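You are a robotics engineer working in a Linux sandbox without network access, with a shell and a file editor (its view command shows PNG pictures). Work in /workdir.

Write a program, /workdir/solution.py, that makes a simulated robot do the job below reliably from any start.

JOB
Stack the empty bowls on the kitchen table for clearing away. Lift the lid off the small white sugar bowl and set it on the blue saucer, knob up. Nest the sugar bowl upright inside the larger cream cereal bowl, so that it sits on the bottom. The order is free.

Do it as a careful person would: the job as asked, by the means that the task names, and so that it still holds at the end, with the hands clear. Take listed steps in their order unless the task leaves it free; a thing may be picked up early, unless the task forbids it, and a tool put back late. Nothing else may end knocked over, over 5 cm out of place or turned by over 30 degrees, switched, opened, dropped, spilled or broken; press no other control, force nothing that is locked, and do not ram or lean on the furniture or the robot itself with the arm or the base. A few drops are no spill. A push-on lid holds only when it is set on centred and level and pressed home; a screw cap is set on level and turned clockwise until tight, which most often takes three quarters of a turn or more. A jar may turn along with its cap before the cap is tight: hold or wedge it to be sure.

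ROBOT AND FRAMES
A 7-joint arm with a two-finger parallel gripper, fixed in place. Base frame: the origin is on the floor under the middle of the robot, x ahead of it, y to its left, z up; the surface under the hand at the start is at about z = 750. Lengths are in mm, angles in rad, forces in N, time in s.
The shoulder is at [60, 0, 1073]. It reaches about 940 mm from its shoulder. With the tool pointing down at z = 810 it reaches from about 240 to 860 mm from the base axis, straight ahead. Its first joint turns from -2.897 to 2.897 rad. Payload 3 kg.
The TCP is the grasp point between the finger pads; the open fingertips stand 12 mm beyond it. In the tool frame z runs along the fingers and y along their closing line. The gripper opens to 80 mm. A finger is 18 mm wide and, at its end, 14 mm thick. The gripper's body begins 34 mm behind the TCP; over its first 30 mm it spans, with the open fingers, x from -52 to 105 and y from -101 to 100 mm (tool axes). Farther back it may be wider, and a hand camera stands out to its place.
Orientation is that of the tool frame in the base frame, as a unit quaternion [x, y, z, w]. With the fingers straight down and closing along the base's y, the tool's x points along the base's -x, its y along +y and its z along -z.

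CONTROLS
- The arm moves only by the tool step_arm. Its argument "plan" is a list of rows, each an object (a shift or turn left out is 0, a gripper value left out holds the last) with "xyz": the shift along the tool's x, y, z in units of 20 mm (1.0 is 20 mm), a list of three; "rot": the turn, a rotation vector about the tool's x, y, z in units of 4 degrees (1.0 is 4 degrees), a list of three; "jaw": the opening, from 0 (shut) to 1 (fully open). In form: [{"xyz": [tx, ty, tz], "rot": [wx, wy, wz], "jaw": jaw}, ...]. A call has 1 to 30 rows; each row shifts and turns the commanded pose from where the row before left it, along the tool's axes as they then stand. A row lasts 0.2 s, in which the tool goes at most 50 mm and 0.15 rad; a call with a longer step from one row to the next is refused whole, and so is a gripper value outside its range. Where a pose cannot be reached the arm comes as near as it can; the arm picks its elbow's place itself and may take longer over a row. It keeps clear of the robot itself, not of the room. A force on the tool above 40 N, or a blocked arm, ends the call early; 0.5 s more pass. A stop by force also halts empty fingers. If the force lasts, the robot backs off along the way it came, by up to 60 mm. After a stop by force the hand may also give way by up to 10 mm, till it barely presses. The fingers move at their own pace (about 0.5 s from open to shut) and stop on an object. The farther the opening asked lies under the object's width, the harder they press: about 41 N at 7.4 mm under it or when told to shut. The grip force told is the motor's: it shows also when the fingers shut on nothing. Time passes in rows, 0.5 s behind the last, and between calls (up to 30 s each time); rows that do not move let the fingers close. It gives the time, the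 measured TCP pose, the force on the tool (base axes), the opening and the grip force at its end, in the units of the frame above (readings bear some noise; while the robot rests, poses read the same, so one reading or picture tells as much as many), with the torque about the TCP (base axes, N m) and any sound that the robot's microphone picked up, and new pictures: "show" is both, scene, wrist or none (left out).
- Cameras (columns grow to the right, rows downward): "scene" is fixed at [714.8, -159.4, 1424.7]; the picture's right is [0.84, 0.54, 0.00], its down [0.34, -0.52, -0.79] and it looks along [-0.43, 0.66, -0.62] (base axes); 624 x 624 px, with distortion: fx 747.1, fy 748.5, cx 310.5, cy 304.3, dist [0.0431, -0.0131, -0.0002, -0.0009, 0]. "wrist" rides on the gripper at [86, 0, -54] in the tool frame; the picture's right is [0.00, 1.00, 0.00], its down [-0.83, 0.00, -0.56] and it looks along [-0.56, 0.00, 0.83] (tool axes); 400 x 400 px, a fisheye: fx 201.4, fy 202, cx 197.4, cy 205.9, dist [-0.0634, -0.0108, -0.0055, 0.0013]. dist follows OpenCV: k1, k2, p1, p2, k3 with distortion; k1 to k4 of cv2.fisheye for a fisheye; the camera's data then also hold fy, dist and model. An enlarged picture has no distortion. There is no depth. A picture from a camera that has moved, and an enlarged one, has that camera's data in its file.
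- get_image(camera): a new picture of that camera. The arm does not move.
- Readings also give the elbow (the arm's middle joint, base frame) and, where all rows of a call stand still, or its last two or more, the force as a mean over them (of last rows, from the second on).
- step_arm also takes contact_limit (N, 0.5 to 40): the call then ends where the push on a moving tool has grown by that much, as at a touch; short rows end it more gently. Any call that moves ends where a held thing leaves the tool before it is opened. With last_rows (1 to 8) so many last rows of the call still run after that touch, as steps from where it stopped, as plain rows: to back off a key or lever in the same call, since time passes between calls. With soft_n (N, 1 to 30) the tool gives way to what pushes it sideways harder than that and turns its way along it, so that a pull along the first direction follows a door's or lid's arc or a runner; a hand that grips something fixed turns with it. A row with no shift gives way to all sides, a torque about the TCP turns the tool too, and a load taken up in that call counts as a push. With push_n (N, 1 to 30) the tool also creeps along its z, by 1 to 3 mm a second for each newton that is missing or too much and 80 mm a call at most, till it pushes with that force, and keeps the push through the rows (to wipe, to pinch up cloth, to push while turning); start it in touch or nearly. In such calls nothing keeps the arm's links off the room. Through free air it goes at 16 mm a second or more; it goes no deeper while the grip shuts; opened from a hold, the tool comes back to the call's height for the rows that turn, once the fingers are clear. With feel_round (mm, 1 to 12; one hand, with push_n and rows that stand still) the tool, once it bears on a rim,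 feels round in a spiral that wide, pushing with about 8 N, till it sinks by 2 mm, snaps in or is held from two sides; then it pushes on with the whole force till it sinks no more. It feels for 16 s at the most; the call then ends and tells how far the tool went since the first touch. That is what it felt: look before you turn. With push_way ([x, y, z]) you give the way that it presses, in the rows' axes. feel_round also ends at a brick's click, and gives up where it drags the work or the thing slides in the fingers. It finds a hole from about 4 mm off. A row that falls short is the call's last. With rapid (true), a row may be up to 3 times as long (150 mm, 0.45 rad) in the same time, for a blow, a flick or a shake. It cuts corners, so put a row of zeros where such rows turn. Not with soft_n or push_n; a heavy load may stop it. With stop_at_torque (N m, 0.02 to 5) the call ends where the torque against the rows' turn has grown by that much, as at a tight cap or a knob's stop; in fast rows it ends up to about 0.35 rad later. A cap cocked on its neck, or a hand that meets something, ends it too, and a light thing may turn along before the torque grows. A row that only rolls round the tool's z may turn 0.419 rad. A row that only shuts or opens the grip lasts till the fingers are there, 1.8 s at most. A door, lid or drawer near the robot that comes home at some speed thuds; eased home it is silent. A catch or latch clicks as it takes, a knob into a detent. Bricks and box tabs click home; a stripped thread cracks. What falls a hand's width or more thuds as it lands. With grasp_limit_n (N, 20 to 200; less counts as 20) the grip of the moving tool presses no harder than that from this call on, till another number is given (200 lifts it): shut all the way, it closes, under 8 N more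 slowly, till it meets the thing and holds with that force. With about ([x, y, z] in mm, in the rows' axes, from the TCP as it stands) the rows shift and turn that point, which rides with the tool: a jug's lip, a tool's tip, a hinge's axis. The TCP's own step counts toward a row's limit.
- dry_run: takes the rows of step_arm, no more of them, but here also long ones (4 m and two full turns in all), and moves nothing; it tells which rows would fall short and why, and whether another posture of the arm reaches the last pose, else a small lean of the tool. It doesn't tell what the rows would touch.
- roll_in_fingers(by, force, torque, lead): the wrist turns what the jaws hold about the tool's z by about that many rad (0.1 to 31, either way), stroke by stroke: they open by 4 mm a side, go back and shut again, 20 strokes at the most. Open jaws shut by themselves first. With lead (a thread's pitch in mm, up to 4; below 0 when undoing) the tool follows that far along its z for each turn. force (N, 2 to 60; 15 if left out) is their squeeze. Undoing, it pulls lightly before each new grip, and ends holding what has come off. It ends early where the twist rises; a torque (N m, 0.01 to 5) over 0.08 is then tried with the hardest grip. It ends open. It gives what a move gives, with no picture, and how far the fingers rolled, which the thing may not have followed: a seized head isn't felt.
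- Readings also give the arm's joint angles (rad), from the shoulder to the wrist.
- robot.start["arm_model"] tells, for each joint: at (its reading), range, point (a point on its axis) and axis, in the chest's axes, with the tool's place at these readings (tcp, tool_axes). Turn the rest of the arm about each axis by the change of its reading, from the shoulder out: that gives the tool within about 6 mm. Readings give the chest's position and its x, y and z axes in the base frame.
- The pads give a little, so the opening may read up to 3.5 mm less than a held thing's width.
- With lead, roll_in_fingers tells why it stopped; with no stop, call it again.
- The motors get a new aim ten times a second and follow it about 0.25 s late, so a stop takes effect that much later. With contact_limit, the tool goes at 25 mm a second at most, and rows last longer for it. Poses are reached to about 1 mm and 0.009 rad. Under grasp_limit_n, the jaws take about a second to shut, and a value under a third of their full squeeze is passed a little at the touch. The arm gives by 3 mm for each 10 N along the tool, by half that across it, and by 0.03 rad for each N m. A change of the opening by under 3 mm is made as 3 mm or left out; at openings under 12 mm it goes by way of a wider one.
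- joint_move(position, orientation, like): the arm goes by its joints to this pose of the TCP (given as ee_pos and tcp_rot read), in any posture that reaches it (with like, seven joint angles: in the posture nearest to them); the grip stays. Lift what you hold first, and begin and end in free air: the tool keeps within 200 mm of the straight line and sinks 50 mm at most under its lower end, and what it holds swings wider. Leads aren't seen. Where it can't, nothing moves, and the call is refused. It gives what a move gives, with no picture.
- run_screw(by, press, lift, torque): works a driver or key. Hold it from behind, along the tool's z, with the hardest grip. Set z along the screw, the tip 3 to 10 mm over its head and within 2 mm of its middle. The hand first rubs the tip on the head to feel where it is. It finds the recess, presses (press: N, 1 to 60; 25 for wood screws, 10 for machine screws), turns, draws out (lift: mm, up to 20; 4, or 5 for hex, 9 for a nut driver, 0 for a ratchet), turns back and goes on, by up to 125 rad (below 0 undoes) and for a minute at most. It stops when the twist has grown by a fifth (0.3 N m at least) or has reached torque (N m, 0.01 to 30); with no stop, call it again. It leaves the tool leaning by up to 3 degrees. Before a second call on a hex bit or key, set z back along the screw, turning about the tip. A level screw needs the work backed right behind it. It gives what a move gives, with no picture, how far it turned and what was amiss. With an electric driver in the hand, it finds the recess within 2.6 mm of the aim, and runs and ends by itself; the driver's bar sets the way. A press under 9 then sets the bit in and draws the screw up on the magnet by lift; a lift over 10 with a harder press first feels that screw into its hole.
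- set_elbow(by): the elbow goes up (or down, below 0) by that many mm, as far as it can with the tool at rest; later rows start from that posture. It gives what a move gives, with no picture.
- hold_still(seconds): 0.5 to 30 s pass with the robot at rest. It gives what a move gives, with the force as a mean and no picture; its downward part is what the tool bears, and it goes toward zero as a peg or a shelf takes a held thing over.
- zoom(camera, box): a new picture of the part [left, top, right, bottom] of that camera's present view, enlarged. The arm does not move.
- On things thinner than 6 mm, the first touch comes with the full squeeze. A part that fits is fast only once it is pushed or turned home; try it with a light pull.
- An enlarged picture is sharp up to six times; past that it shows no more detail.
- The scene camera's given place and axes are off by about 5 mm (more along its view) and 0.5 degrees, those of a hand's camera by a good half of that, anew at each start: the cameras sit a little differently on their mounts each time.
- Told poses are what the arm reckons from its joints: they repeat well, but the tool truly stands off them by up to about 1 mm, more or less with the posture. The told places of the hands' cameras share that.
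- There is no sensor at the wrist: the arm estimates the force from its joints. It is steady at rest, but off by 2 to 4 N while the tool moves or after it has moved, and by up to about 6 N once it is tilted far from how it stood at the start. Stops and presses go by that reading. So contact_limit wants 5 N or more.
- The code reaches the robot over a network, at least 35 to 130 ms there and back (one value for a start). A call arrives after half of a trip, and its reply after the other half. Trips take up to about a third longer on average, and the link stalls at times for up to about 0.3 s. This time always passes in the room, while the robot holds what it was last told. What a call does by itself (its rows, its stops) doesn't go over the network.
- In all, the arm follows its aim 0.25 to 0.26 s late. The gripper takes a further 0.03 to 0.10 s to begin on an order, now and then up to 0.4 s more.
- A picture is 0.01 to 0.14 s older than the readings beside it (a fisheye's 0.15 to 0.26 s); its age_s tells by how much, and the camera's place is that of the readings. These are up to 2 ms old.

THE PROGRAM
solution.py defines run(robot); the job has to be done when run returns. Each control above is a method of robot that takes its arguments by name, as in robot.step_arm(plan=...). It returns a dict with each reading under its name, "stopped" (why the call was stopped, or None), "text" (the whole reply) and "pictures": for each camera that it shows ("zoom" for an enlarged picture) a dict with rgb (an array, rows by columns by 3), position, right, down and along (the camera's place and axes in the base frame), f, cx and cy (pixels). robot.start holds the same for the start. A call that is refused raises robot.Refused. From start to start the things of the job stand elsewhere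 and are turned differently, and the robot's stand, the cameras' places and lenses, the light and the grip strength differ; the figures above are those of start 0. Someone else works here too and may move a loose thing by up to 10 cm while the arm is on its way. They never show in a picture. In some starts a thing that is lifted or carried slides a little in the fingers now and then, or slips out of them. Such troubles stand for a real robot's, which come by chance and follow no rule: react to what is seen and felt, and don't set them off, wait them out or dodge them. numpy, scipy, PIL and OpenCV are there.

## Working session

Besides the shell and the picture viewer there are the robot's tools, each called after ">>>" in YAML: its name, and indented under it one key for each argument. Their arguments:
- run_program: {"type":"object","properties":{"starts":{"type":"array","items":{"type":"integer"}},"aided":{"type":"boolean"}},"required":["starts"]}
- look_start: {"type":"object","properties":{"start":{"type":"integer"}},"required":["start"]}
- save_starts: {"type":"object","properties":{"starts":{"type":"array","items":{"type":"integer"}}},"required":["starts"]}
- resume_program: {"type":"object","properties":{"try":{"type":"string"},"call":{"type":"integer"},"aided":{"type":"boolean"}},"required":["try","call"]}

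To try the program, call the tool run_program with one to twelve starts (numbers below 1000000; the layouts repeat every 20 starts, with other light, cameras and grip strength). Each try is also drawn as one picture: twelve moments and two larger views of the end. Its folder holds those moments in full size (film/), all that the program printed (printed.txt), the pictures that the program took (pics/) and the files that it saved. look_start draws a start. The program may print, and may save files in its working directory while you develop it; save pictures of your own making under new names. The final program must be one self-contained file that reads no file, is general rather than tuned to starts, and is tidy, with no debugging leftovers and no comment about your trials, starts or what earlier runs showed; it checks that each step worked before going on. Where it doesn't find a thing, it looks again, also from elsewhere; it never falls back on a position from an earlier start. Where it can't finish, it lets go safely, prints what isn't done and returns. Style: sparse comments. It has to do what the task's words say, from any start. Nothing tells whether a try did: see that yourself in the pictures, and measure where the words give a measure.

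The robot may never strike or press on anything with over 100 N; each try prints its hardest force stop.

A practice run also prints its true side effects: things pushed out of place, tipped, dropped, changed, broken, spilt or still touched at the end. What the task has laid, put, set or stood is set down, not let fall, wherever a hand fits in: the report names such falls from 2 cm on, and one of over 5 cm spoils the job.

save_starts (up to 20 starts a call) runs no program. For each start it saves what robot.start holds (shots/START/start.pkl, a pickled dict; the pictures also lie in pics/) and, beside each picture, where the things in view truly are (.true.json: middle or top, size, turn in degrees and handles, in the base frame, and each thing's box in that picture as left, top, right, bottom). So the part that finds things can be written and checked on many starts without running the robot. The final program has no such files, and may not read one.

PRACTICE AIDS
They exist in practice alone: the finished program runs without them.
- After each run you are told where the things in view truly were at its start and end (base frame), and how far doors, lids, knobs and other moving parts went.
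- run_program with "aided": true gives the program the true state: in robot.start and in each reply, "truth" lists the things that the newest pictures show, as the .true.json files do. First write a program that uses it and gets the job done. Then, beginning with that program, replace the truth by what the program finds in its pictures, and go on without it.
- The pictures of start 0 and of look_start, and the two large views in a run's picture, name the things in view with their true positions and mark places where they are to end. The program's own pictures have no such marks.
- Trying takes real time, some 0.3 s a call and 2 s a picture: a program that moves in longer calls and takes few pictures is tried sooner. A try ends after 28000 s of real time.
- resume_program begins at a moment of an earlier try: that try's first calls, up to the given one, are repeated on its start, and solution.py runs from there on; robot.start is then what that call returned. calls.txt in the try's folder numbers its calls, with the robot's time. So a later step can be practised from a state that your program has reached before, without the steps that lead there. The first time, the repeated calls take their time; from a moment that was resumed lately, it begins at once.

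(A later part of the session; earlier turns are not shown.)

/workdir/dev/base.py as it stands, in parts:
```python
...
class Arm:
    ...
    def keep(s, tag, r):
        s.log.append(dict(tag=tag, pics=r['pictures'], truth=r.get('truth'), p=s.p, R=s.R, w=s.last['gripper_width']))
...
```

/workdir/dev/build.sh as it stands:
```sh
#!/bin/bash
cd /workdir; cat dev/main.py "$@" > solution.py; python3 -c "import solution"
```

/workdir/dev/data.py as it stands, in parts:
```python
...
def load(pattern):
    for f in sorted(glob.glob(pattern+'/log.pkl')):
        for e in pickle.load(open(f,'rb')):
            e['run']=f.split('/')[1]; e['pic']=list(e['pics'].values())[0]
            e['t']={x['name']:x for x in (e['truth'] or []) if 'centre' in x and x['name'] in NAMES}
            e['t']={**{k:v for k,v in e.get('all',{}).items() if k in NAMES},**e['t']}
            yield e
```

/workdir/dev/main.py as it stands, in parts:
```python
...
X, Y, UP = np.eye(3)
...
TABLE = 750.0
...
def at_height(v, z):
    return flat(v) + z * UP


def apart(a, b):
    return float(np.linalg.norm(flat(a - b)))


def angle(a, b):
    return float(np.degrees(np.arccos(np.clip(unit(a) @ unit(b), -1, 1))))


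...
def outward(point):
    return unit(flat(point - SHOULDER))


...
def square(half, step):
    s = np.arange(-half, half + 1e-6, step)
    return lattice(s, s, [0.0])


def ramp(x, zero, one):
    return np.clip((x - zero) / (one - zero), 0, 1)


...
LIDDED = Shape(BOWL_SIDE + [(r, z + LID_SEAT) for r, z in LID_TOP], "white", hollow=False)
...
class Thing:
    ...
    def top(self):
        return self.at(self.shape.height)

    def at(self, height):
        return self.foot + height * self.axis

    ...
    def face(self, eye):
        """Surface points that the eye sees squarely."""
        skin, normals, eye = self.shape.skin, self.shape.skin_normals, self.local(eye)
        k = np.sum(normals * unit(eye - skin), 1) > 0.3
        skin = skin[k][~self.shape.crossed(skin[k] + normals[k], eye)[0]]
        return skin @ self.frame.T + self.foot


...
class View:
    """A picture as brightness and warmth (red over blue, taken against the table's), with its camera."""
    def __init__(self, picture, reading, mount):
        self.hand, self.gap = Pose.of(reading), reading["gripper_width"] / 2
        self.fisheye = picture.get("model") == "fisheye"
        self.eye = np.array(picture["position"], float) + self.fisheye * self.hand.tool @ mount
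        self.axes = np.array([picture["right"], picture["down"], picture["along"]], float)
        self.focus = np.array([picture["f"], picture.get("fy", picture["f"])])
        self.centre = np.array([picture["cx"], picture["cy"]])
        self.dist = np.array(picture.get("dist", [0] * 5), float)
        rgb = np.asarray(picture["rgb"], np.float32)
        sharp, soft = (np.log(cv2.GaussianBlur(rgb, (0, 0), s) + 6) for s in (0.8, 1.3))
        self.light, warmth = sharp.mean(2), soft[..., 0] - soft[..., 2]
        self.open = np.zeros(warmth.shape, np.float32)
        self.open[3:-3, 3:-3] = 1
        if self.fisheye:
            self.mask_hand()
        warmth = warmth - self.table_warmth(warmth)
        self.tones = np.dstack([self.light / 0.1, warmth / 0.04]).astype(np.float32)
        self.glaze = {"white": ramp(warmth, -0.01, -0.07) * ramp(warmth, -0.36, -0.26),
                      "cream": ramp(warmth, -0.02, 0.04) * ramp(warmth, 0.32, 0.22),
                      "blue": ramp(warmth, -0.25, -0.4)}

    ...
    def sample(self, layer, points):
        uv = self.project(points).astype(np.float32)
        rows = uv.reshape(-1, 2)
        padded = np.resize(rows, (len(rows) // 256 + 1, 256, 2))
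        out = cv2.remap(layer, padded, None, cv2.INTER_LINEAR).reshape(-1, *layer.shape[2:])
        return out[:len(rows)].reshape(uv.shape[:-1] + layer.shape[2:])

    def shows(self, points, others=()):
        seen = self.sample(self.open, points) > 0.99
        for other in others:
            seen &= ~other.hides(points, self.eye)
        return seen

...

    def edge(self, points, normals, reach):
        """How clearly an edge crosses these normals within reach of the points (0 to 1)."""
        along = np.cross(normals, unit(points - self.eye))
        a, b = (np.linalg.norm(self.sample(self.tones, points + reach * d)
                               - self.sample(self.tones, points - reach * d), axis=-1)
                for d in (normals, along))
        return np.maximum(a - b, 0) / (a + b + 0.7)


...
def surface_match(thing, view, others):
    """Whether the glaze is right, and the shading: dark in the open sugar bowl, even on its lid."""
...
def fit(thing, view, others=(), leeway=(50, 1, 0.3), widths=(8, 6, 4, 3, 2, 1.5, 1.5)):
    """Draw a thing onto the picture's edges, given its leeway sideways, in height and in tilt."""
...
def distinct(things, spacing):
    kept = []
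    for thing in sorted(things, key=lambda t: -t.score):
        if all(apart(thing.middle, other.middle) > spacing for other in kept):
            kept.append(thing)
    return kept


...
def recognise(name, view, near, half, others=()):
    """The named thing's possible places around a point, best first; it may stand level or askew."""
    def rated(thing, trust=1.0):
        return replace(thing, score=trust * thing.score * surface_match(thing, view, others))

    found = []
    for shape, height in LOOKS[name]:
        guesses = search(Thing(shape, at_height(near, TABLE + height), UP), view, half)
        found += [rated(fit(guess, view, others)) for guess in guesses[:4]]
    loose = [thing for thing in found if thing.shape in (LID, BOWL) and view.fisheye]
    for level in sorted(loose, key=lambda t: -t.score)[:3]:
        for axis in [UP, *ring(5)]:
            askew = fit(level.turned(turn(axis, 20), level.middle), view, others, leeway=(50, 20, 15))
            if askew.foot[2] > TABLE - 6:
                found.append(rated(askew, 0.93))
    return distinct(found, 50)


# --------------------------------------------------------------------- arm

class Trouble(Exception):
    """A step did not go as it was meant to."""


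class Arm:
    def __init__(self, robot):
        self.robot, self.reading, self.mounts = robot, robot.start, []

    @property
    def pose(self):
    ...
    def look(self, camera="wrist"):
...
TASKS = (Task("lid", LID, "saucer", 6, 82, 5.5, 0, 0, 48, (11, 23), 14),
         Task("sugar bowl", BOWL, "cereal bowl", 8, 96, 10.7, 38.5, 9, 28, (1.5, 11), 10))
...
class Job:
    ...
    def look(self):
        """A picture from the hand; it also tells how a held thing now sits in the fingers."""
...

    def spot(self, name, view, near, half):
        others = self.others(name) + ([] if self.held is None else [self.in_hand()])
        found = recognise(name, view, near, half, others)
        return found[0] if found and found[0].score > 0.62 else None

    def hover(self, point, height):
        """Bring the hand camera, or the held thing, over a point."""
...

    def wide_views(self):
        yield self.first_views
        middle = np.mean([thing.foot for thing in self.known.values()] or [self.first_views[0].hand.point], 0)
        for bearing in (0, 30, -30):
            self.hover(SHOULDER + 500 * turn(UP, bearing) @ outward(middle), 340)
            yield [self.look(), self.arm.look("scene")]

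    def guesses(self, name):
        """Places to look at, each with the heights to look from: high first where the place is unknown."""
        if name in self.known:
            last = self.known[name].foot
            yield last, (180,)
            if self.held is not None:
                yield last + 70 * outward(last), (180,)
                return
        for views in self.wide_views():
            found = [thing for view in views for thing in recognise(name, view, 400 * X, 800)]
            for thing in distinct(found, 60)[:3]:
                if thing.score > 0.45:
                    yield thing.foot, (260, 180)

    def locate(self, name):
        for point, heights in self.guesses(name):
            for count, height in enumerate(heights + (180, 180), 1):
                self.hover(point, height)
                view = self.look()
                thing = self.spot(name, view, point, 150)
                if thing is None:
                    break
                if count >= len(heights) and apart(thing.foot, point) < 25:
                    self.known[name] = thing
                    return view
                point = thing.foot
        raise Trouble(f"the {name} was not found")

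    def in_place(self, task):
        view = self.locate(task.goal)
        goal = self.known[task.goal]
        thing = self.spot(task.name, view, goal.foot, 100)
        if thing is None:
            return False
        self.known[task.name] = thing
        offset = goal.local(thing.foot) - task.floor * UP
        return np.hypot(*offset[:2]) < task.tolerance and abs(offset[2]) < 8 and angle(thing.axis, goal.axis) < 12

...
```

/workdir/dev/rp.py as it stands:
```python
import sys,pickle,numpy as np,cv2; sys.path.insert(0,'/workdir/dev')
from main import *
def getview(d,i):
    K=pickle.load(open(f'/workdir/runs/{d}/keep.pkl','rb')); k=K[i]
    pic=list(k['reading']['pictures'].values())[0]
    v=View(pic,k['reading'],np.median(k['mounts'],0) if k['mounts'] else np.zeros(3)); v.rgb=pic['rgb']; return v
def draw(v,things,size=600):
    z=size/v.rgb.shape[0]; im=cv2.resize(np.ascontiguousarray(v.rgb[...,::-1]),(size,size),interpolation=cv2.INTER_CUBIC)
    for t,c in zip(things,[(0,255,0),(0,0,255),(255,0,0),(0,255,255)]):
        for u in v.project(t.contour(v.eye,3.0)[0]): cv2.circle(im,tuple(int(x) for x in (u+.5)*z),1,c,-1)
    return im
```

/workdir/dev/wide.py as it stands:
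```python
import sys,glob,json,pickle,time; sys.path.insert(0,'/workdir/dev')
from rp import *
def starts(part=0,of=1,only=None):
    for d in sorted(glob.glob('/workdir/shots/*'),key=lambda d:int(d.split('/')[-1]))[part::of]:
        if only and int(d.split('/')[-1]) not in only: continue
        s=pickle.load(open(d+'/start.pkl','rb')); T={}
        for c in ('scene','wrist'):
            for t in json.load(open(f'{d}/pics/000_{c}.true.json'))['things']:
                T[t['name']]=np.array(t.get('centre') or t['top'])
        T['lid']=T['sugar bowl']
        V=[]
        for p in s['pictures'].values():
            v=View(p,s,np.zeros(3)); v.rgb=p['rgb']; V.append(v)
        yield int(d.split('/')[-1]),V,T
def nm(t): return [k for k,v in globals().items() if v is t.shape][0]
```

View /tmp/m.png

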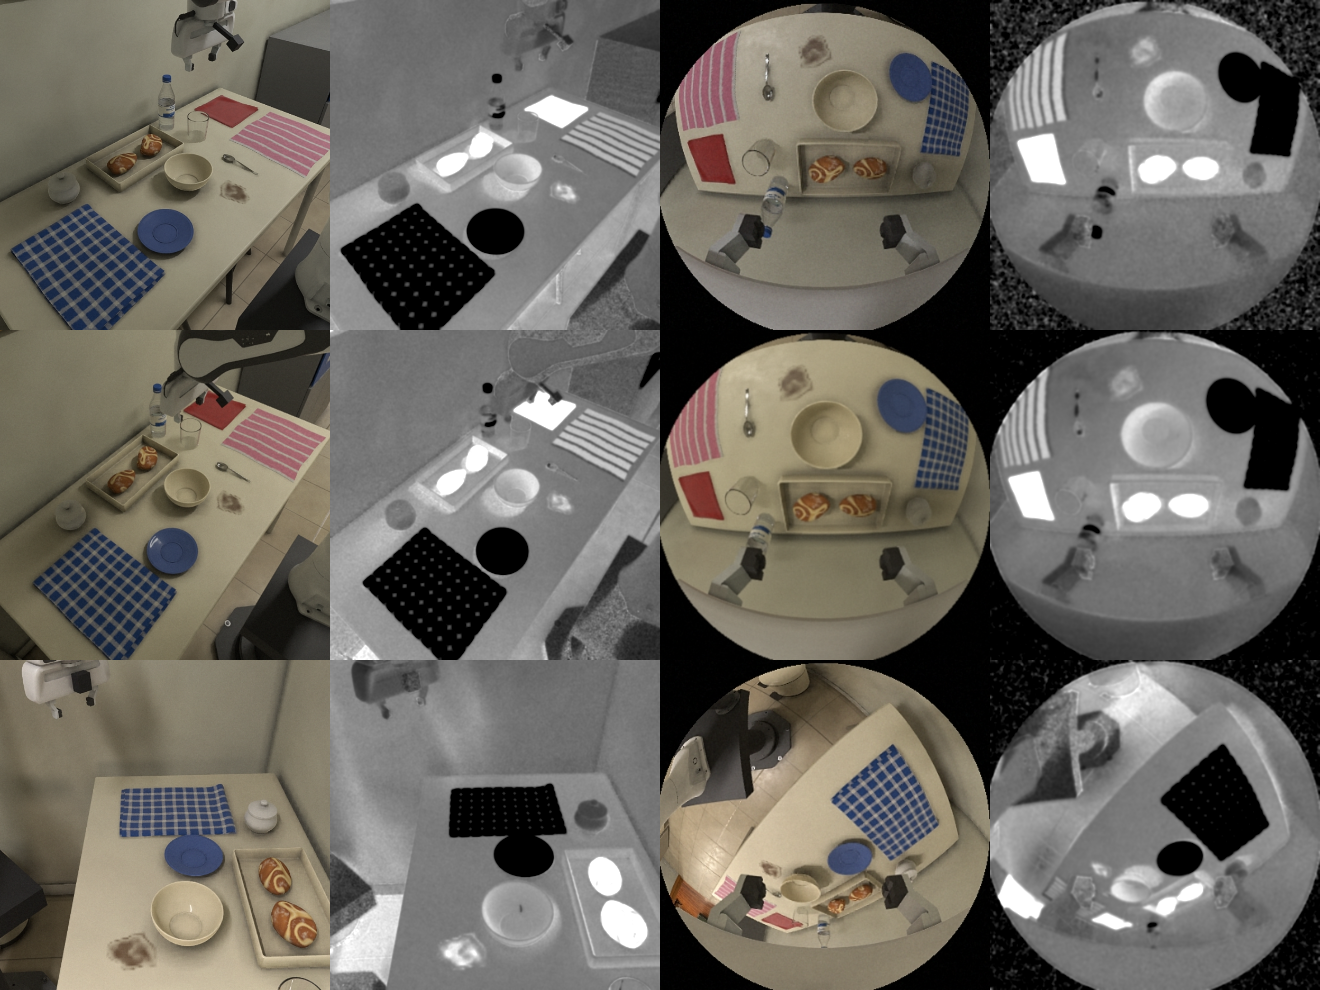

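```bash
cd /workdir && cat > /tmp/w6.py <<'E'
import sys; sys.path.insert(0,'/workdir/dev')
from wide import *
from collections import defaultdict
R=defaultdict(list)
def white(w): return ramp(w,-0.01,-0.07)*ramp(w,-0.36,-0.26)
for n,V,T in starts():
    for v in V:
        u=fit(Thing(LIDDED,at_height(T['lid'],TABLE),UP),v); face=u.face(v.eye); face=face[v.shows(face)]
        if len(face)<15: continue
        w=v.tones[...,1]*0.04; top=square(850,15)+TABLE*UP; top=top[(np.hypot(*top[:,:2].T)>300)&(np.hypot(*top[:,:2].T)<850)&(top[:,0]>0)]; top=top[v.shows(top)]
        G={'old':white(w)}
        for s in (12,20,35):
          for hi in (0.12,0.18):
            t=(ramp(w,-0.03,0)*ramp(w,hi,hi-0.05)*v.open).astype(np.float32)
            sh=cv2.GaussianBlur(w*t,(0,0),s)/(cv2.GaussianBlur(t,(0,0),s)+0.05)
            G[f's{s} hi{hi}']=white(w-sh)
        for k,g in G.items(): R[k,v.fisheye].append((v.sample(g.astype(np.float32),face).mean(),(v.sample(g.astype(np.float32),top)>0.4).mean()))
for k,a in sorted(R.items()):
    a=np.array(a); print(k,len(a),np.sort(a[:,0])[:6].round(2),np.median(a[:,0]).round(2),'area',np.percentile(a[:,1],[50,90]).round(3))
E
timeout 500 python3 /tmp/w6.py; grep -h -m3 -A1 'look #[23] ' runs/0{06,07,10,11}*/notes.txt | grep '^spot lid' | awk '{print $NF}' | sort -n | tr '\n' ' '
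```

```text
('old', False) 100 [0.19 0.29 0.42 0.61 0.64 0.67] 0.87 area [0.128 0.234]
('old', True) 85 [0.17 0.24 0.38 0.4  0.55 0.57] 0.85 area [0.096 0.133]
('s12 hi0.12', False) 100 [0.46 0.5  0.73 0.78 0.79 0.83] 0.94 area [0.136 0.233]
('s12 hi0.12', True) 85 [0.59 0.6  0.7  0.72 0.78 0.79] 0.94 area [0.138 0.187]
('s12 hi0.18', False) 100 [0.54 0.55 0.73 0.79 0.85 0.88] 0.94 area [0.148 0.243]
('s12 hi0.18', True) 85 [0.64 0.66 0.74 0.74 0.82 0.83] 0.94 area [0.166 0.211]
('s20 hi0.12', False) 100 [0.58 0.59 0.73 0.8  0.82 0.85] 0.94 area [0.143 0.243]
('s20 hi0.12', True) 85 [0.56 0.63 0.67 0.76 0.77 0.78] 0.94 area [0.153 0.211]
('s20 hi0.18', False) 100 [0.67 0.71 0.73 0.8  0.87 0.89] 0.95 area [0.162 0.258]
('s20 hi0.18', True) 85 [0.62 0.66 0.7  0.79 0.81 0.84] 0.95 area [0.195 0.244]
('s35 hi0.12', False) 100 [0.64 0.64 0.73 0.81 0.85 0.85] 0.95 area [0.153 0.258]
('s35 hi0.12', True) 85 [0.52 0.58 0.66 0.74 0.74 0.75] 0.94 area [0.177 0.227]
('s35 hi0.18', False) 100 [0.73 0.77 0.81 0.82 0.87 0.88] 0.95 area [0.186 0.293]
('s35 hi0.18', True) 85 [0.58 0.62 0.69 0.77 0.79 0.81] 0.95 area [0.229 0.285]
0.64 0.70 0.77 0.80 0.80 0.83 0.83 0.83 0.84 0.84 0.84 0.84 0.84 0.85 0.85 0.86 0.86 0.86 0.86 0.86 0.86 0.86 0.86 0.87 0.87 0.87 0.87 0.87 0.87 0.87 0.87 0.87 0.87 0.88 0.88 0.88 0.88 0.89 0.89 0.89 0.89 0.89 0.89 0.89 0.89 0.89 0.89 0.89 0.89 0.90 0.90 0.90 0.90 0.90 0.90 0.91 0.91 0.91 0.91 0.91 0.91 0.91 0.91 0.91 0.91 0.91 0.92 0.92 0.92 0.93 0.93 0.93 0.94 0.94 
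```

```bash
cd /workdir && cp dev/main.py dev/main_v2.py && python3 - <<'E'
s=open('dev/main.py').read()
def rep(a,b):
    global s
    assert s.count(a)==1,a
    s=s.replace(a,b)
rep('''"white": ramp(warmth, -0.01, -0.07) *''','''"white": ramp(warmth - self.shade(warmth), -0.01, -0.07) *''')
rep('''    def edge(self, points, normals, reach):''','''    def shade(self, warmth):
        """How much warmer the bare table looks round each pixel, as it does in shadow."""
        bare = ramp(warmth, -0.03, 0) * ramp(warmth, 0.13, 0.08) * self.open
        return cv2.GaussianBlur(warmth * bare, (0, 0), 20) / (cv2.GaussianBlur(bare, (0, 0), 20) + 0.05)

    def edge(self, points, normals, reach):''')
rep('''possible places around a point, best first; it may''','''possible places around a point; it may''')
rep('''                found.append(rated(askew, 0.93))
    return distinct(found, 50)
''','''                found.append(rated(askew, 0.93))
    return found


def survey(name, views):
    """The named thing's possible places anywhere in reach, best first, rated by all the views together."""
    def support(thing, view):
        if view.shows(thing.face(view.eye)).mean() < 0.4:
            return 0.5
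        seen = fit(thing, view, leeway=(10, 1, 0.3), widths=(8, 5, 3, 2, 1.5))
        return seen.score * surface_match(seen, view, ())

    found = [thing for view in views for thing in recognise(name, view, 400 * X, 800) if thing.score > 0.4]
    return distinct([replace(t, score=np.mean([support(t, view) for view in views])) for t in found], 60)
''')
rep('''        found = recognise(name, view, near, half, others)
        return found[0] if found and found[0].score > 0.62 else None
''','''        found = [thing for thing in recognise(name, view, near, half, others) if thing.score > least]
        return max(found, key=lambda t: t.score, default=None)
''')
rep('''    def spot(self, name, view, near, half):''','''    def spot(self, name, view, near, half, least=0.62):''')
a=s.index('    def guesses(self, name):'); b=s.index('    def in_place(self, task):')
s=s[:a]+'''    def guesses(self, name):
        """Places to look at. Unknown ones are checked from high up first, since something tall may stand there."""
        if name in self.known:
            last = self.known[name].foot
            yield last
            if self.held is not None:
                yield last + 70 * outward(last)
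                return
        for views, least in zip(self.wide_views(), (0.78, 0.74, 0.68, 0.62)):
            for guess in [thing for thing in survey(name, views) if thing.score > 0.5][:2]:
                self.hover(guess.foot, 260)
                thing = self.spot(name, self.look(), guess.foot, 150, least)
                if thing is not None:
                    yield thing.foot

    def locate(self, name):
        for point in self.guesses(name):
            for _ in range(3):
                self.hover(point, 180)
                view = self.look()
                thing = self.spot(name, view, point, 150)
                if thing is None:
                    break
                if apart(thing.foot, point) < 25:
                    self.known[name] = thing
                    return view
                point = thing.foot
        raise Trouble(f"the {name} was not found")

'''+s[b:]
open('dev/main.py','w').write(s)
E
cat > /tmp/w7.py <<'E'
import sys; sys.path.insert(0,'/workdir/dev')
from wide import *
cv2.setNumThreads(1)
for n,V,T in starts(int(sys.argv[1]),2):
    for name in ('lid',)+(('saucer','cereal bowl') if n<6 else ()):
        t0=time.time(); f=survey(name,V)
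        print(n,name.split()[0],round(max([t.score for t in f if apart(t.foot,T[name])<60] or [0]),2),round(max([t.score for t in f if apart(t.foot,T[name])>=100] or [0]),2),round(apart(f[0].foot,T[name])),round(time.time()-t0,1),flush=True)
E
cat > /tmp/reg.py <<'E'
# replay every close-up 'spot' of the kept runs and compare with what was noted
import sys,re,glob; sys.path.insert(0,'/workdir/dev')
from rp import *
import main
cv2.setNumThreads(1)
for d in sorted(glob.glob('/workdir/runs/01[01]*'))[int(sys.argv[1])::2]:
    K=pickle.load(open(d+'/keep.pkl','rb')); i=None; held=False; last=None
    for l in open(d+'/notes.txt'):
        if m:=re.match(r'look #(\d+)',l): i=int(m[1]); held=False; last=None
        if l.startswith('look held'): held=True
        m=re.match(r'spot (.*?) ([A-Z]+) foot \[(.*)\] tilt (\S+) sc (\S+)',l)
        if m and not held and m[1] in('lid','sugar bowl'):
            k=K[i]; v=View(list(k['reading']['pictures'].values())[0],k['reading'],np.median(k['mounts'],0)); old=Thing(getattr(main,m[2]),np.array(m[3].split(),float),UP)
            f=sorted(recognise(m[1],v,old.foot+[7,-4,0],150,[last] if last else []),key=lambda t:-t.score)
            print(d[-11:],i,m[1].split()[0],m[5],round(f[0].score,2),round(np.linalg.norm(f[0].top-old.top),1),round(angle(f[0].axis,UP)),flush=True)
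        if m: last=Thing(getattr(main,m[2]),np.array(m[3].split(),float),UP)
E
export OMP_NUM_THREADS=1 OPENBLAS_NUM_THREADS=1
for p in 0 1; do (python3 /tmp/reg.py $p > /tmp/reg$p.txt 2>&1; python3 /tmp/w7.py $p > /tmp/w7_$p.txt 2>&1) & done; wait; echo finished
```

```text
Still running in the background as job /tmp/bash_jobs.1000/638fc71de55f (pid 4586).
```

```bash
cd /workdir && python3 - <<'E'
import numpy as np
L=[l.split() for p in (0,1) for l in open(f'/tmp/reg{p}.txt')]
for k in ('lid','sugar'):
    a=np.array([l[3:] for l in L if l[2]==k],float); print(k,len(a),'old',np.percentile(a[:,0],[0,5,50]),'new',np.percentile(a[:,1],[0,5,50]),'d',np.percentile(a[:,2],[50,95,100]))
print([l for l in L if float(l[5])>3 or float(l[4])<float(l[3])-0.08])
L=[l.split() for p in (0,1) for l in open(f'/tmp/w7_{p}.txt')]
for k in ('lid','saucer','cereal'):
    a=np.array([l[2:] for l in L if l[1]==k],float); print(k,len(a),np.percentile(a,[0,5,50,95,100],axis=0).round(2).T)
print([l for l in L if float(l[2])<float(l[3])+0.08])
E
```

```text
lid 119 old [0.63  0.839 0.91 ] new [0.5   0.839 0.91 ] d [ 0.1  0.3 51.1]
sugar 93 old [0.72  0.772 0.95 ] new [0.68 0.77 0.95] d [ 0.1  0.3 25.4]
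[['010_start60', '30', 'sugar', '0.72', '0.68', '25.4', '28'], ['010_start60', '31', 'sugar', '0.78', '0.77', '13.0', '0'], ['010_start60', '35', 'sugar', '0.76', '0.76', '6.9', '15'], ['010_start60', '44', 'sugar', '0.76', '0.76', '16.8', '15'], ['011_start68', '2', 'lid', '0.70', '0.72', '12.8', '23'], ['011_start68', '3', 'lid', '0.64', '0.62', '8.7', '14'], ['011_start68', '7', 'lid', '0.63', '0.5', '51.1', '22']]
lid 100 [[5.700e-01 6.700e-01 8.000e-01 8.800e-01 9.000e-01]
 [4.700e-01 4.900e-01 5.500e-01 6.700e-01 7.000e-01]
 [1.000e+00 2.000e+00 8.000e+00 2.345e+01 1.272e+03]
 [7.000e+00 8.090e+00 1.020e+01 1.332e+01 1.470e+01]]
saucer 6 [[ 0.98  0.98  1.    1.    1.  ]
 [ 0.46  0.46  0.53  0.56  0.56]
 [ 4.    4.75  7.   12.75 14.  ]
 [ 1.6   1.6   1.65  1.85  1.9 ]]
cereal 6 [[ 0.75  0.79  0.96  0.99  0.99]
 [ 0.34  0.38  0.5   0.51  0.51]
 [ 1.    1.    7.   15.5  17.  ]
 [ 3.2   3.22  3.5   4.2   4.3 ]]
[['16', 'lid', '0.73', '0.67', '17', '12.6'], ['68', 'lid', '0.62', '0.59', '11', '10.6'], ['1062', 'lid', '0.67', '0.7', '1150', '9.3'], ['5', 'lid', '0.7', '0.68', '16', '8.7'], ['1005', 'lid', '0.72', '0.65', '13', '11.6'], ['1067', 'lid', '0.69', '0.66', '12', '11.2'], ['1073', 'lid', '0.57', '0.63', '1272', '7.5']]
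```

```bash
cd /workdir && cat > /tmp/w8.py <<'E'
import sys; sys.path.insert(0,'/workdir/dev')
from wide import *
O={**pickle.load(open('/tmp/w3_0.pkl','rb')),**pickle.load(open('/tmp/w3_1.pkl','rb'))}
D=[];F=[]
for n,V,T in starts():
    h=V[0].hand.point; D.append([apart(h,T[k]) for k in ('lid','saucer','cereal bowl')]+[apart(T['lid'],T['saucer']),apart(T['cereal bowl'],T['saucer']),*h])
    for r in O[n,'lid']:
        s=(r['own']+(r['other'] if r['shown']>.4 else .5))/2
        if r['err']>100 and s>0.6 and r['r']<4: F.append((n,r['sh'],r['h'],r['view'],r['foot'][:2].round().tolist(),round(apart(r['foot'],T['saucer'])),round(s,2),r['shown']>.4))
print(np.percentile(D,[0,50,100],axis=0).round())
for f in F: print(*f)
E
python3 /tmp/w8.py
```

```text
[[ 262.   12.    7.  233.  202. -114. -425. 1029.]
 [ 451.  217.  218.  290.  235.  352.  328. 1090.]
 [ 682.  449.  567.  417.  315.  539.  523. 1138.]]
11 LID 58.0 0 [-155.0, 100.0] 657 0.62 False
11 LID 6 0 [-161.0, 138.0] 665 0.62 False
1008 LID 58.0 1 [860.0, -244.0] 598 0.62 False
1008 LID 6 1 [922.0, -264.0] 657 0.63 False
1021 LID 6 0 [914.0, -153.0] 457 0.67 False
1023 LID 6 1 [971.0, -453.0] 709 0.61 False
1024 LID 58.0 0 [812.0, 429.0] 447 0.61 False
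1024 LID 6 0 [371.0, 768.0] 342 0.69 False
1024 LID 6 0 [791.0, 476.0] 429 0.62 False
1027 LID 6 1 [923.0, 449.0] 680 0.61 False
1050 LID 58.0 1 [899.0, 400.0] 568 0.6 False
1055 LID 6 1 [954.0, 423.0] 638 0.62 False
1056 LID 6 1 [-104.0, 111.0] 460 0.6 False
1079 LID 58.0 1 [898.0, 33.0] 729 0.63 False
```

```bash
cd /workdir && python3 - <<'E'
s=open('dev/main.py').read()
def rep(a,b):
    global s
    assert s.count(a)==1,a
    s=s.replace(a,b)
rep('''def survey(name, views):
    """The named thing's possible places anywhere in reach, best first, rated by all the views together."""''',
'''def survey(name, views, near):
    """The named thing's possible places, best first: rated by all the views together, and by nearness."""''')
rep('''    found = [thing for view in views for thing in recognise(name, view, 400 * X, 800) if thing.score > 0.4]
    return distinct([replace(t, score=np.mean([support(t, view) for view in views])) for t in found], 60)
''','''    found = [thing for view in views for thing in recognise(name, view, near, 750) if thing.score > 0.4]
    return distinct([replace(t, score=np.mean([support(t, view) for view in views]) - apart(t.foot, near) / 5000)
                     for t in found], 60)
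''')
rep('''    def wide_views(self):
        yield self.first_views
        middle = np.mean([thing.foot for thing in self.known.values()] or [self.first_views[0].hand.point], 0)
''','''    def wide_views(self, middle):
        yield self.first_views
''')
rep('''        for views, least in zip(self.wide_views(), (0.78, 0.74, 0.68, 0.62)):
            for guess in [thing for thing in survey(name, views) if thing.score > 0.5][:2]:''',
'''        middle = np.mean([thing.foot for thing in self.known.values()] or [self.first_views[0].hand.point], 0)
        for views, least in zip(self.wide_views(middle), (0.78, 0.74, 0.68, 0.62)):
            for guess in [thing for thing in survey(name, views, middle) if thing.score > 0.45][:2]:''')
open('dev/main.py','w').write(s)
E
cat > dev/sim.py <<'E'

# ---- development: let go of the held thing once for each task, at a random row
import random as _rd
_jinit = Job.__init__
def _init(job, robot):
    _jinit(job, robot)
    rng = _rd.Random(str(robot.start["ee_pos"])); plan_for = {t.name: rng.choice([0, 1, 1, 1, 1, 2]) for t in TASKS if t.name in SIM}; seen = {}
    class P:
        def __getattr__(s, k): return getattr(robot, k)
        def step_arm(s, plan, **k):
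            if job.held is not None and not k and len(plan) > 1:
                n = seen[job.task.name] = seen.get(job.task.name, -1) + 1
                if plan_for.get(job.task.name) == n:
                    i = rng.randrange(1, len(plan)); plan = [dict(r) for r in plan[:i + 2]]
                    plan[i]["jaw"] = (job.arm.width + (9 if job.task.name == "lid" else 4)) / 80
                    robot.step_arm(plan=plan); r = dict(robot.step_arm(plan=[{"jaw": 0}]))
                    print("SIM", job.task.name, n, i, r["ee_pos"], r["gripper_width"]); r["stopped"] = "simulated slip"
                    return r
            return robot.step_arm(plan=plan, **k)
    job.arm.robot = P()
Job.__init__ = _init
SIM = ("lid", "sugar bowl")
E
dev/build.sh dev/wrap.py dev/sim.py
```

```text
(no output)
```

>>> run_program:
  starts: [1048,1073,1062,1001,1002,1003,1004,1005,1006,1007]

```text
start 1048: the program ran to its end; ended at 134 s after 81 calls; force stops 0; side effects: none; picture: runs/016_start1048/film.png
truly, at the start (base frame, mm): sugar bowl lid middle [740.0, 280.0, 826.0], turned -60.0 degrees; saucer middle [428.0, 170.0, 760.0], turned -93.0 degrees; sugar bowl middle [740.0, 280.0, 782.0], turned -60.0 degrees; cereal bowl top [518.0, -23.0, 758.0], turned 168.0 degrees; cereal bowl middle [518.0, -23.0, 784.0], turned 168.0 degrees; lid middle [800.0, -220.0, 960.0], turned -90.0 degrees; bread roll middle [723.0, -62.0, 778.0]; bread roll middle [724.0, 73.0, 776.0]; bread tray middle [727.0, 5.0, 770.0], turned -90.0 degrees; teaspoon middle [450.0, -220.0, 757.0], turned 0.0 degrees; tumbler middle [667.0, -250.0, 796.0], turned -90.0 degrees; water bottle middle [800.0, -220.0, 856.0], turned -90.0 degrees
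truly, at the end (base frame, mm): sugar bowl lid middle [429.0, 170.0, 774.0], turned -58.0 degrees; saucer middle [428.0, 170.0, 760.0], turned -93.0 degrees; sugar bowl middle [520.0, -22.0, 790.0], turned -94.0 degrees; cereal bowl middle [518.0, -23.0, 784.0], turned 168.0 degrees; tea towel middle [507.0, 372.0, 753.0], its own corners [[340.0, 486.0, 751.0], [342.0, 481.0, 753.0], [349.0, 482.0, 754.0], [353.0, 482.0, 756.0]], 26% lying open; bread roll middle [724.0, 73.0, 776.0]; bread tray middle [727.0, 5.0, 770.0], turned -90.0 degrees; bread roll middle [723.0, -62.0, 778.0]
SIM lid 1 7 [569.4, 214.4, 866.9] 0.0
lid: simulated slip
SIM sugar bowl 0 2 [754.9, 243.5, 853.0] 0.0
sugar bowl: simulated slip

start 1073: the program ran to its end; ended at 134 s after 86 calls; force stops 0; side effects: none; picture: runs/016_start1073/film.png
truly, at the start (base frame, mm): sugar bowl lid middle [431.0, 757.0, 826.0], turned -15.0 degrees; saucer middle [375.0, 530.0, 760.0], turned -45.0 degrees; sugar bowl middle [431.0, 757.0, 782.0], turned -15.0 degrees; cereal bowl top [494.0, 358.0, 758.0], turned -61.0 degrees; tea towel middle [202.0, 657.0, 753.0], its own corners [[3.0, 619.0, 751.0], [8.0, 617.0, 753.0], [12.0, 623.0, 754.0], [15.0, 626.0, 756.0]], 26% lying open
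truly, at the end (base frame, mm): sugar bowl lid middle [375.0, 531.0, 774.0], turned -25.0 degrees; saucer middle [375.0, 531.0, 760.0], turned -45.0 degrees; sugar bowl middle [492.0, 359.0, 790.0], turned -34.0 degrees; cereal bowl middle [494.0, 358.0, 784.0], turned -61.0 degrees; tea towel middle [202.0, 657.0, 753.0], its own corners [[3.0, 619.0, 751.0], [8.0, 617.0, 753.0], [12.0, 623.0, 754.0], [15.0, 626.0, 756.0]], 26% lying open; bread roll middle [567.0, 599.0, 776.0]; bread tray middle [617.0, 553.0, 770.0], turned -45.0 degrees; bread roll middle [661.0, 503.0, 778.0]; teaspoon middle [580.0, 198.0, 757.0], turned 45.0 degrees
SIM lid 2 4 [375.3, 531.9, 818.7] 0.0
lid: simulated slip
SIM sugar bowl 2 2 [515.2, 330.0, 856.7] 0.0
sugar bowl: simulated slip

start 1062: the program ran to its end; ended at 161 s after 100 calls; force stops 0; side effects: none; picture: runs/016_start1062/film.png
truly, at the start (base frame, mm): sugar bowl lid middle [431.0, 686.0, 826.0], turned -15.0 degrees; saucer middle [284.0, 338.0, 760.0], turned 32.0 degrees; sugar bowl middle [431.0, 686.0, 782.0], turned -15.0 degrees; cereal bowl top [509.0, 243.0, 758.0], turned -24.0 degrees; tea towel middle [202.0, 586.0, 753.0], its own corners [[3.0, 549.0, 751.0], [7.0, 547.0, 753.0], [11.0, 552.0, 754.0], [15.0, 555.0, 756.0]], 26% lying open
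truly, at the end (base frame, mm): sugar bowl lid middle [285.0, 339.0, 774.0], turned -14.0 degrees; saucer middle [284.0, 338.0, 760.0], turned 32.0 degrees; sugar bowl middle [511.0, 242.0, 790.0], turned -64.0 degrees; cereal bowl top [511.0, 242.0, 758.0], turned -25.0 degrees; cereal bowl middle [511.0, 242.0, 784.0], turned -25.0 degrees; tea towel middle [202.0, 586.0, 753.0], its own corners [[3.0, 549.0, 751.0], [7.0, 547.0, 753.0], [11.0, 552.0, 754.0], [15.0, 555.0, 756.0]], 26% lying open; bread roll middle [567.0, 529.0, 776.0]; bread tray middle [616.0, 482.0, 770.0], turned -45.0 degrees; teaspoon middle [580.0, 128.0, 757.0], turned 45.0 degrees; bread roll middle [661.0, 433.0, 778.0]
SIM lid 1 5 [367.5, 560.0, 866.7] 0.0
lid: simulated slip
SIM sugar bowl 2 5 [521.3, 209.5, 839.6] 0.0
sugar bowl: simulated slip
sugar bowl: it has slid in the fingers

start 1001: the program ran to its end; ended at 133 s after 79 calls; force stops 0; side effects: none; picture: runs/016_start1001/film.png
truly, at the start (base frame, mm): sugar bowl lid middle [840.0, 280.0, 826.0], turned -60.0 degrees; saucer middle [569.0, 147.0, 760.0], turned 44.0 degrees; sugar bowl middle [840.0, 280.0, 782.0], turned -60.0 degrees; cereal bowl top [558.0, -89.0, 758.0], turned -168.0 degrees
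truly, at the end (base frame, mm): sugar bowl lid middle [569.0, 146.0, 774.0], turned -60.0 degrees; saucer middle [569.0, 147.0, 760.0], turned 44.0 degrees; sugar bowl middle [559.0, -88.0, 790.0], turned -79.0 degrees; cereal bowl top [558.0, -89.0, 758.0], turned -168.0 degrees; cereal bowl middle [558.0, -89.0, 784.0], turned -168.0 degrees; tea towel middle [607.0, 372.0, 753.0], its own corners [[440.0, 486.0, 751.0], [442.0, 481.0, 753.0], [449.0, 482.0, 754.0], [453.0, 482.0, 756.0]], 26% lying open; bread roll middle [824.0, 73.0, 776.0]; bread tray middle [827.0, 5.0, 770.0], turned -90.0 degrees; teaspoon middle [550.0, -220.0, 757.0], turned 0.0 degrees; bread roll middle [823.0, -62.0, 778.0]
SIM lid 0 2 [842.2, 279.6, 868.0] 0.0
lid: simulated slip
SIM sugar bowl 1 5 [725.4, 182.0, 901.1] 0.0
sugar bowl: simulated slip

start 1002: the program ran to its end; ended at 181 s after 113 calls; force stops 0; side effects: none; picture: runs/016_start1002/film.png
truly, at the start (base frame, mm): sugar bowl lid middle [431.0, 686.0, 826.0], turned -15.0 degrees; saucer middle [284.0, 338.0, 760.0], turned 32.0 degrees; sugar bowl middle [431.0, 686.0, 782.0], turned -15.0 degrees; cereal bowl top [509.0, 243.0, 758.0], turned -24.0 degrees; tea towel middle [202.0, 586.0, 753.0], its own corners [[3.0, 549.0, 751.0], [7.0, 547.0, 753.0], [11.0, 552.0, 754.0], [15.0, 555.0, 756.0]], 26% lying open; cereal bowl middle [509.0, 243.0, 784.0], turned -24.0 degrees; bread roll middle [567.0, 529.0, 776.0]; bread tray middle [616.0, 482.0, 770.0], turned -45.0 degrees
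truly, at the end (base frame, mm): sugar bowl lid middle [284.0, 339.0, 774.0], turned -14.0 degrees; saucer middle [284.0, 338.0, 760.0], turned 32.0 degrees; sugar bowl middle [511.0, 245.0, 790.0], turned 20.0 degrees; cereal bowl top [510.0, 242.0, 758.0], turned -25.0 degrees; cereal bowl middle [510.0, 242.0, 784.0], turned -25.0 degrees; tea towel middle [202.0, 586.0, 753.0], its own corners [[3.0, 549.0, 751.0], [7.0, 547.0, 753.0], [11.0, 552.0, 754.0], [15.0, 555.0, 756.0]], 26% lying open; bread roll middle [575.0, 536.0, 776.0]; bread tray middle [623.0, 487.0, 770.0], turned -48.0 degrees; teaspoon middle [580.0, 128.0, 757.0], turned 45.0 degrees; bread roll middle [665.0, 435.0, 778.0]
SIM lid 1 7 [351.5, 520.0, 867.8] 0.0
lid: simulated slip
SIM sugar bowl 1 10 [445.6, 437.3, 901.2] 0.0
sugar bowl: simulated slip
sugar bowl: stopped in row 4: the held thing left the tool; the commanded pose is now the measured one
sugar bowl: stopped in row 6: the held thing left the tool; the commanded pose is now the measured one

start 1003: the program ran to its end; ended at 151 s after 96 calls; force stops 0; side effects: sugar bowl lid was dropped, not set down; sugar bowl lid was let fall 6 cm into its place; picture: runs/016_start1003/film.png
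truly, at the start (base frame, mm): sugar bowl lid middle [740.0, 230.0, 826.0], turned -60.0 degrees; saucer middle [540.0, 110.0, 760.0], turned -90.0 degrees; sugar bowl middle [740.0, 230.0, 782.0], turned -60.0 degrees; cereal bowl top [386.0, -98.0, 758.0], turned -106.0 degrees; tea towel middle [507.0, 322.0, 753.0], its own corners [[340.0, 436.0, 751.0], [342.0, 431.0, 753.0], [349.0, 432.0, 754.0], [353.0, 432.0, 756.0]], 26% lying open
truly, at the end (base frame, mm): sugar bowl lid middle [540.0, 110.0, 774.0], turned -50.0 degrees; saucer middle [540.0, 110.0, 760.0], turned -90.0 degrees; sugar bowl middle [386.0, -99.0, 790.0], turned -76.0 degrees; cereal bowl top [386.0, -98.0, 758.0], turned -106.0 degrees; cereal bowl middle [386.0, -98.0, 784.0], turned -106.0 degrees; tea towel middle [507.0, 321.0, 753.0], its own corners [[340.0, 436.0, 751.0], [342.0, 431.0, 753.0], [349.0, 432.0, 754.0], [354.0, 432.0, 756.0]], 26% lying open; bread roll middle [724.0, 23.0, 776.0]; bread tray middle [727.0, -45.0, 770.0], turned -90.0 degrees; bread roll middle [723.0, -112.0, 778.0]; teaspoon middle [450.0, -270.0, 757.0], turned 0.0 degrees
SIM lid 1 9 [557.6, 121.6, 864.6] 0.0
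lid: simulated slip
SIM sugar bowl 1 4 [637.9, 154.2, 902.0] 0.0
sugar bowl: simulated slip
sugar bowl: it has slid in the fingers

start 1004: the program ran to its end; ended at 497 s after 248 calls; force stops 0; side effects: sugar bowl tipped; picture: runs/016_start1004/film.png
truly, at the start (base frame, mm): sugar bowl lid middle [431.0, 686.0, 826.0], turned -15.0 degrees; saucer middle [365.0, 426.0, 760.0], turned 4.0 degrees; sugar bowl middle [431.0, 686.0, 782.0], turned -15.0 degrees; cereal bowl top [414.0, 115.0, 758.0], turned 46.0 degrees; bread roll middle [567.0, 528.0, 776.0]; tea towel middle [202.0, 586.0, 753.0], its own corners [[3.0, 549.0, 751.0], [8.0, 547.0, 753.0], [12.0, 552.0, 754.0], [15.0, 555.0, 756.0]], 26% lying open; bread tray middle [617.0, 482.0, 770.0], turned -45.0 degrees; bread roll middle [661.0, 433.0, 778.0]; cereal bowl middle [414.0, 115.0, 784.0], turned 46.0 degrees
truly, at the end (base frame, mm): sugar bowl lid middle [374.0, 423.0, 774.0], turned -22.0 degrees; saucer middle [365.0, 426.0, 760.0], turned 3.0 degrees; sugar bowl middle [476.0, 410.0, 794.0], turned -145.0 degrees; cereal bowl top [414.0, 115.0, 758.0], turned 46.0 degrees; cereal bowl middle [414.0, 115.0, 784.0], turned 46.0 degrees; tea towel middle [202.0, 586.0, 753.0], its own corners [[3.0, 549.0, 751.0], [8.0, 547.0, 753.0], [12.0, 552.0, 754.0], [15.0, 555.0, 756.0]], 26% lying open; bread roll middle [567.0, 528.0, 776.0]; bread tray middle [617.0, 482.0, 770.0], turned -45.0 degrees; bread roll middle [661.0, 433.0, 778.0]; teaspoon middle [580.0, 127.0, 757.0], turned 45.0 degrees
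SIM lid 1 7 [371.5, 524.3, 867.7] 0.0
lid: simulated slip
lid: stopped in row 4: the held thing left the tool; the commanded pose is now the measured one
lid: stopped in row 4: the held thing left the tool; the commanded pose is now the measured one
SIM sugar bowl 1 13 [413.9, 362.9, 900.1] 0.0
sugar bowl: simulated slip
sugar bowl: it is no longer where it was seen
sugar bowl: it is no longer where it was seen
sugar bowl: the sugar bowl was not found
sugar bowl: the sugar bowl was not found
sugar bowl: it is no longer where it was seen
sugar bowl: it is no longer where it was seen
sugar bowl: the sugar bowl was not found
Not done: the sugar bowl is not set on the bottom of the cereal bowl.

start 1005: the program ran to its end; ended at 611 s after 288 calls; force stops 0; side effects: sugar bowl tipped; picture: runs/016_start1005/film.png
truly, at the start (base frame, mm): sugar bowl lid middle [396.0, 721.0, 826.0], turned -15.0 degrees; saucer middle [339.0, 495.0, 760.0], turned -45.0 degrees; sugar bowl middle [396.0, 721.0, 782.0], turned -15.0 degrees; cereal bowl top [359.0, 238.0, 758.0], turned 5.0 degrees; cereal bowl middle [359.0, 238.0, 784.0], turned 5.0 degrees; teaspoon middle [544.0, 163.0, 757.0], turned 45.0 degrees; dish cloth middle [699.0, -38.0, 751.0], its own corners [[477.0, -35.0, 751.0], [690.0, -251.0, 751.0], [910.0, -42.0, 751.0], [698.0, 174.0, 751.0]], 100% lying open; tumbler middle [719.0, 295.0, 796.0], turned -45.0 degrees
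truly, at the end (base frame, mm): sugar bowl lid middle [340.0, 495.0, 774.0], turned -11.0 degrees; saucer middle [339.0, 495.0, 760.0], turned -45.0 degrees; sugar bowl middle [354.0, 352.0, 791.0], turned -20.0 degrees; cereal bowl top [359.0, 236.0, 758.0], turned 5.0 degrees; cereal bowl middle [359.0, 236.0, 784.0], turned 5.0 degrees; tea towel middle [166.0, 621.0, 753.0], its own corners [[-32.0, 584.0, 751.0], [-28.0, 582.0, 753.0], [-24.0, 587.0, 754.0], [-20.0, 591.0, 756.0]], 26% lying open; bread roll middle [532.0, 564.0, 776.0]; bread tray middle [581.0, 518.0, 770.0], turned -45.0 degrees; bread roll middle [626.0, 468.0, 778.0]; teaspoon middle [544.0, 163.0, 757.0], turned 45.0 degrees
SIM lid 2 3 [338.7, 497.0, 817.2] 0.0
lid: simulated slip
SIM sugar bowl 1 20 [380.8, 253.0, 903.1] 0.0
sugar bowl: simulated slip
sugar bowl: the sugar bowl was not found
sugar bowl: the sugar bowl was not found
sugar bowl: the sugar bowl was not found
sugar bowl: the sugar bowl was not found
sugar bowl: the sugar bowl was not found
sugar bowl: the sugar bowl was not found
sugar bowl: the sugar bowl was not found
Not done: the sugar bowl is not set on the bottom of the cereal bowl.

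start 1006: the program ran to its end; ended at 437 s after 193 calls; force stops 0; side effects: sugar bowl tipped; picture: runs/016_start1006/film.png
truly, at the start (base frame, mm): sugar bowl lid middle [431.0, 686.0, 826.0], turned -15.0 degrees; saucer middle [355.0, 460.0, 760.0], turned -43.0 degrees; sugar bowl middle [431.0, 686.0, 782.0], turned -15.0 degrees; cereal bowl top [339.0, 196.0, 758.0], turned -155.0 degrees; tea towel middle [202.0, 586.0, 753.0], its own corners [[3.0, 549.0, 751.0], [8.0, 547.0, 753.0], [12.0, 552.0, 754.0], [15.0, 555.0, 756.0]], 26% lying open
truly, at the end (base frame, mm): sugar bowl lid middle [355.0, 460.0, 774.0], turned -15.0 degrees; saucer middle [355.0, 460.0, 760.0], turned -43.0 degrees; sugar bowl middle [441.0, 623.0, 791.0], turned -22.0 degrees; cereal bowl top [339.0, 196.0, 758.0], turned -155.0 degrees; cereal bowl middle [339.0, 196.0, 784.0], turned -155.0 degrees; tea towel middle [202.0, 586.0, 753.0], its own corners [[3.0, 549.0, 751.0], [8.0, 547.0, 753.0], [12.0, 552.0, 754.0], [15.0, 555.0, 756.0]], 26% lying open; bread roll middle [567.0, 528.0, 776.0]; bread tray middle [617.0, 482.0, 770.0], turned -45.0 degrees; bread roll middle [661.0, 433.0, 778.0]; teaspoon middle [580.0, 127.0, 757.0], turned 45.0 degrees
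SIM lid 1 7 [367.7, 519.2, 866.1] 0.0
lid: simulated slip
SIM sugar bowl 1 3 [417.2, 579.1, 893.4] 0.0
sugar bowl: simulated slip
sugar bowl: the sugar bowl was not found
sugar bowl: the sugar bowl was not found
sugar bowl: the sugar bowl was not found
sugar bowl: the sugar bowl was not found
sugar bowl: it is no longer where it was seen
sugar bowl: it is no longer where it was seen
sugar bowl: it is no longer where it was seen
Not done: the sugar bowl is not set on the bottom of the cereal bowl.

start 1007: the program ran to its end; ended at 135 s after 81 calls; force stops 0; side effects: none; picture: runs/016_start1007/film.png
truly, at the start (base frame, mm): sugar bowl lid middle [360.0, 757.0, 826.0], turned -15.0 degrees; saucer middle [242.0, 479.0, 760.0], turned 143.0 degrees; sugar bowl middle [360.0, 757.0, 782.0], turned -15.0 degrees; cereal bowl top [344.0, 272.0, 758.0], turned -161.0 degrees; cereal bowl middle [344.0, 272.0, 784.0], turned -161.0 degrees; tea towel middle [131.0, 657.0, 753.0], its own corners [[-68.0, 619.0, 751.0], [-63.0, 617.0, 753.0], [-59.0, 623.0, 754.0], [-56.0, 626.0, 756.0]], 26% lying open
truly, at the end (base frame, mm): sugar bowl lid middle [242.0, 479.0, 774.0], turned -10.0 degrees; saucer middle [242.0, 479.0, 760.0], turned 143.0 degrees; sugar bowl middle [345.0, 274.0, 790.0], turned 5.0 degrees; cereal bowl middle [344.0, 273.0, 784.0], turned -161.0 degrees; tea towel middle [131.0, 657.0, 753.0], its own corners [[-68.0, 619.0, 751.0], [-63.0, 617.0, 753.0], [-59.0, 623.0, 754.0], [-56.0, 626.0, 756.0]], 26% lying open; bread roll middle [496.0, 599.0, 776.0]; bread tray middle [546.0, 553.0, 770.0], turned -45.0 degrees; teaspoon middle [509.0, 198.0, 757.0], turned 45.0 degrees; bread roll middle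 [590.0, 503.0, 778.0]
SIM lid 0 1 [360.5, 758.0, 867.4] 0.0
lid: simulated slip
SIM sugar bowl 2 12 [366.9, 247.8, 899.4] 0.0
sugar bowl: simulated slip
```

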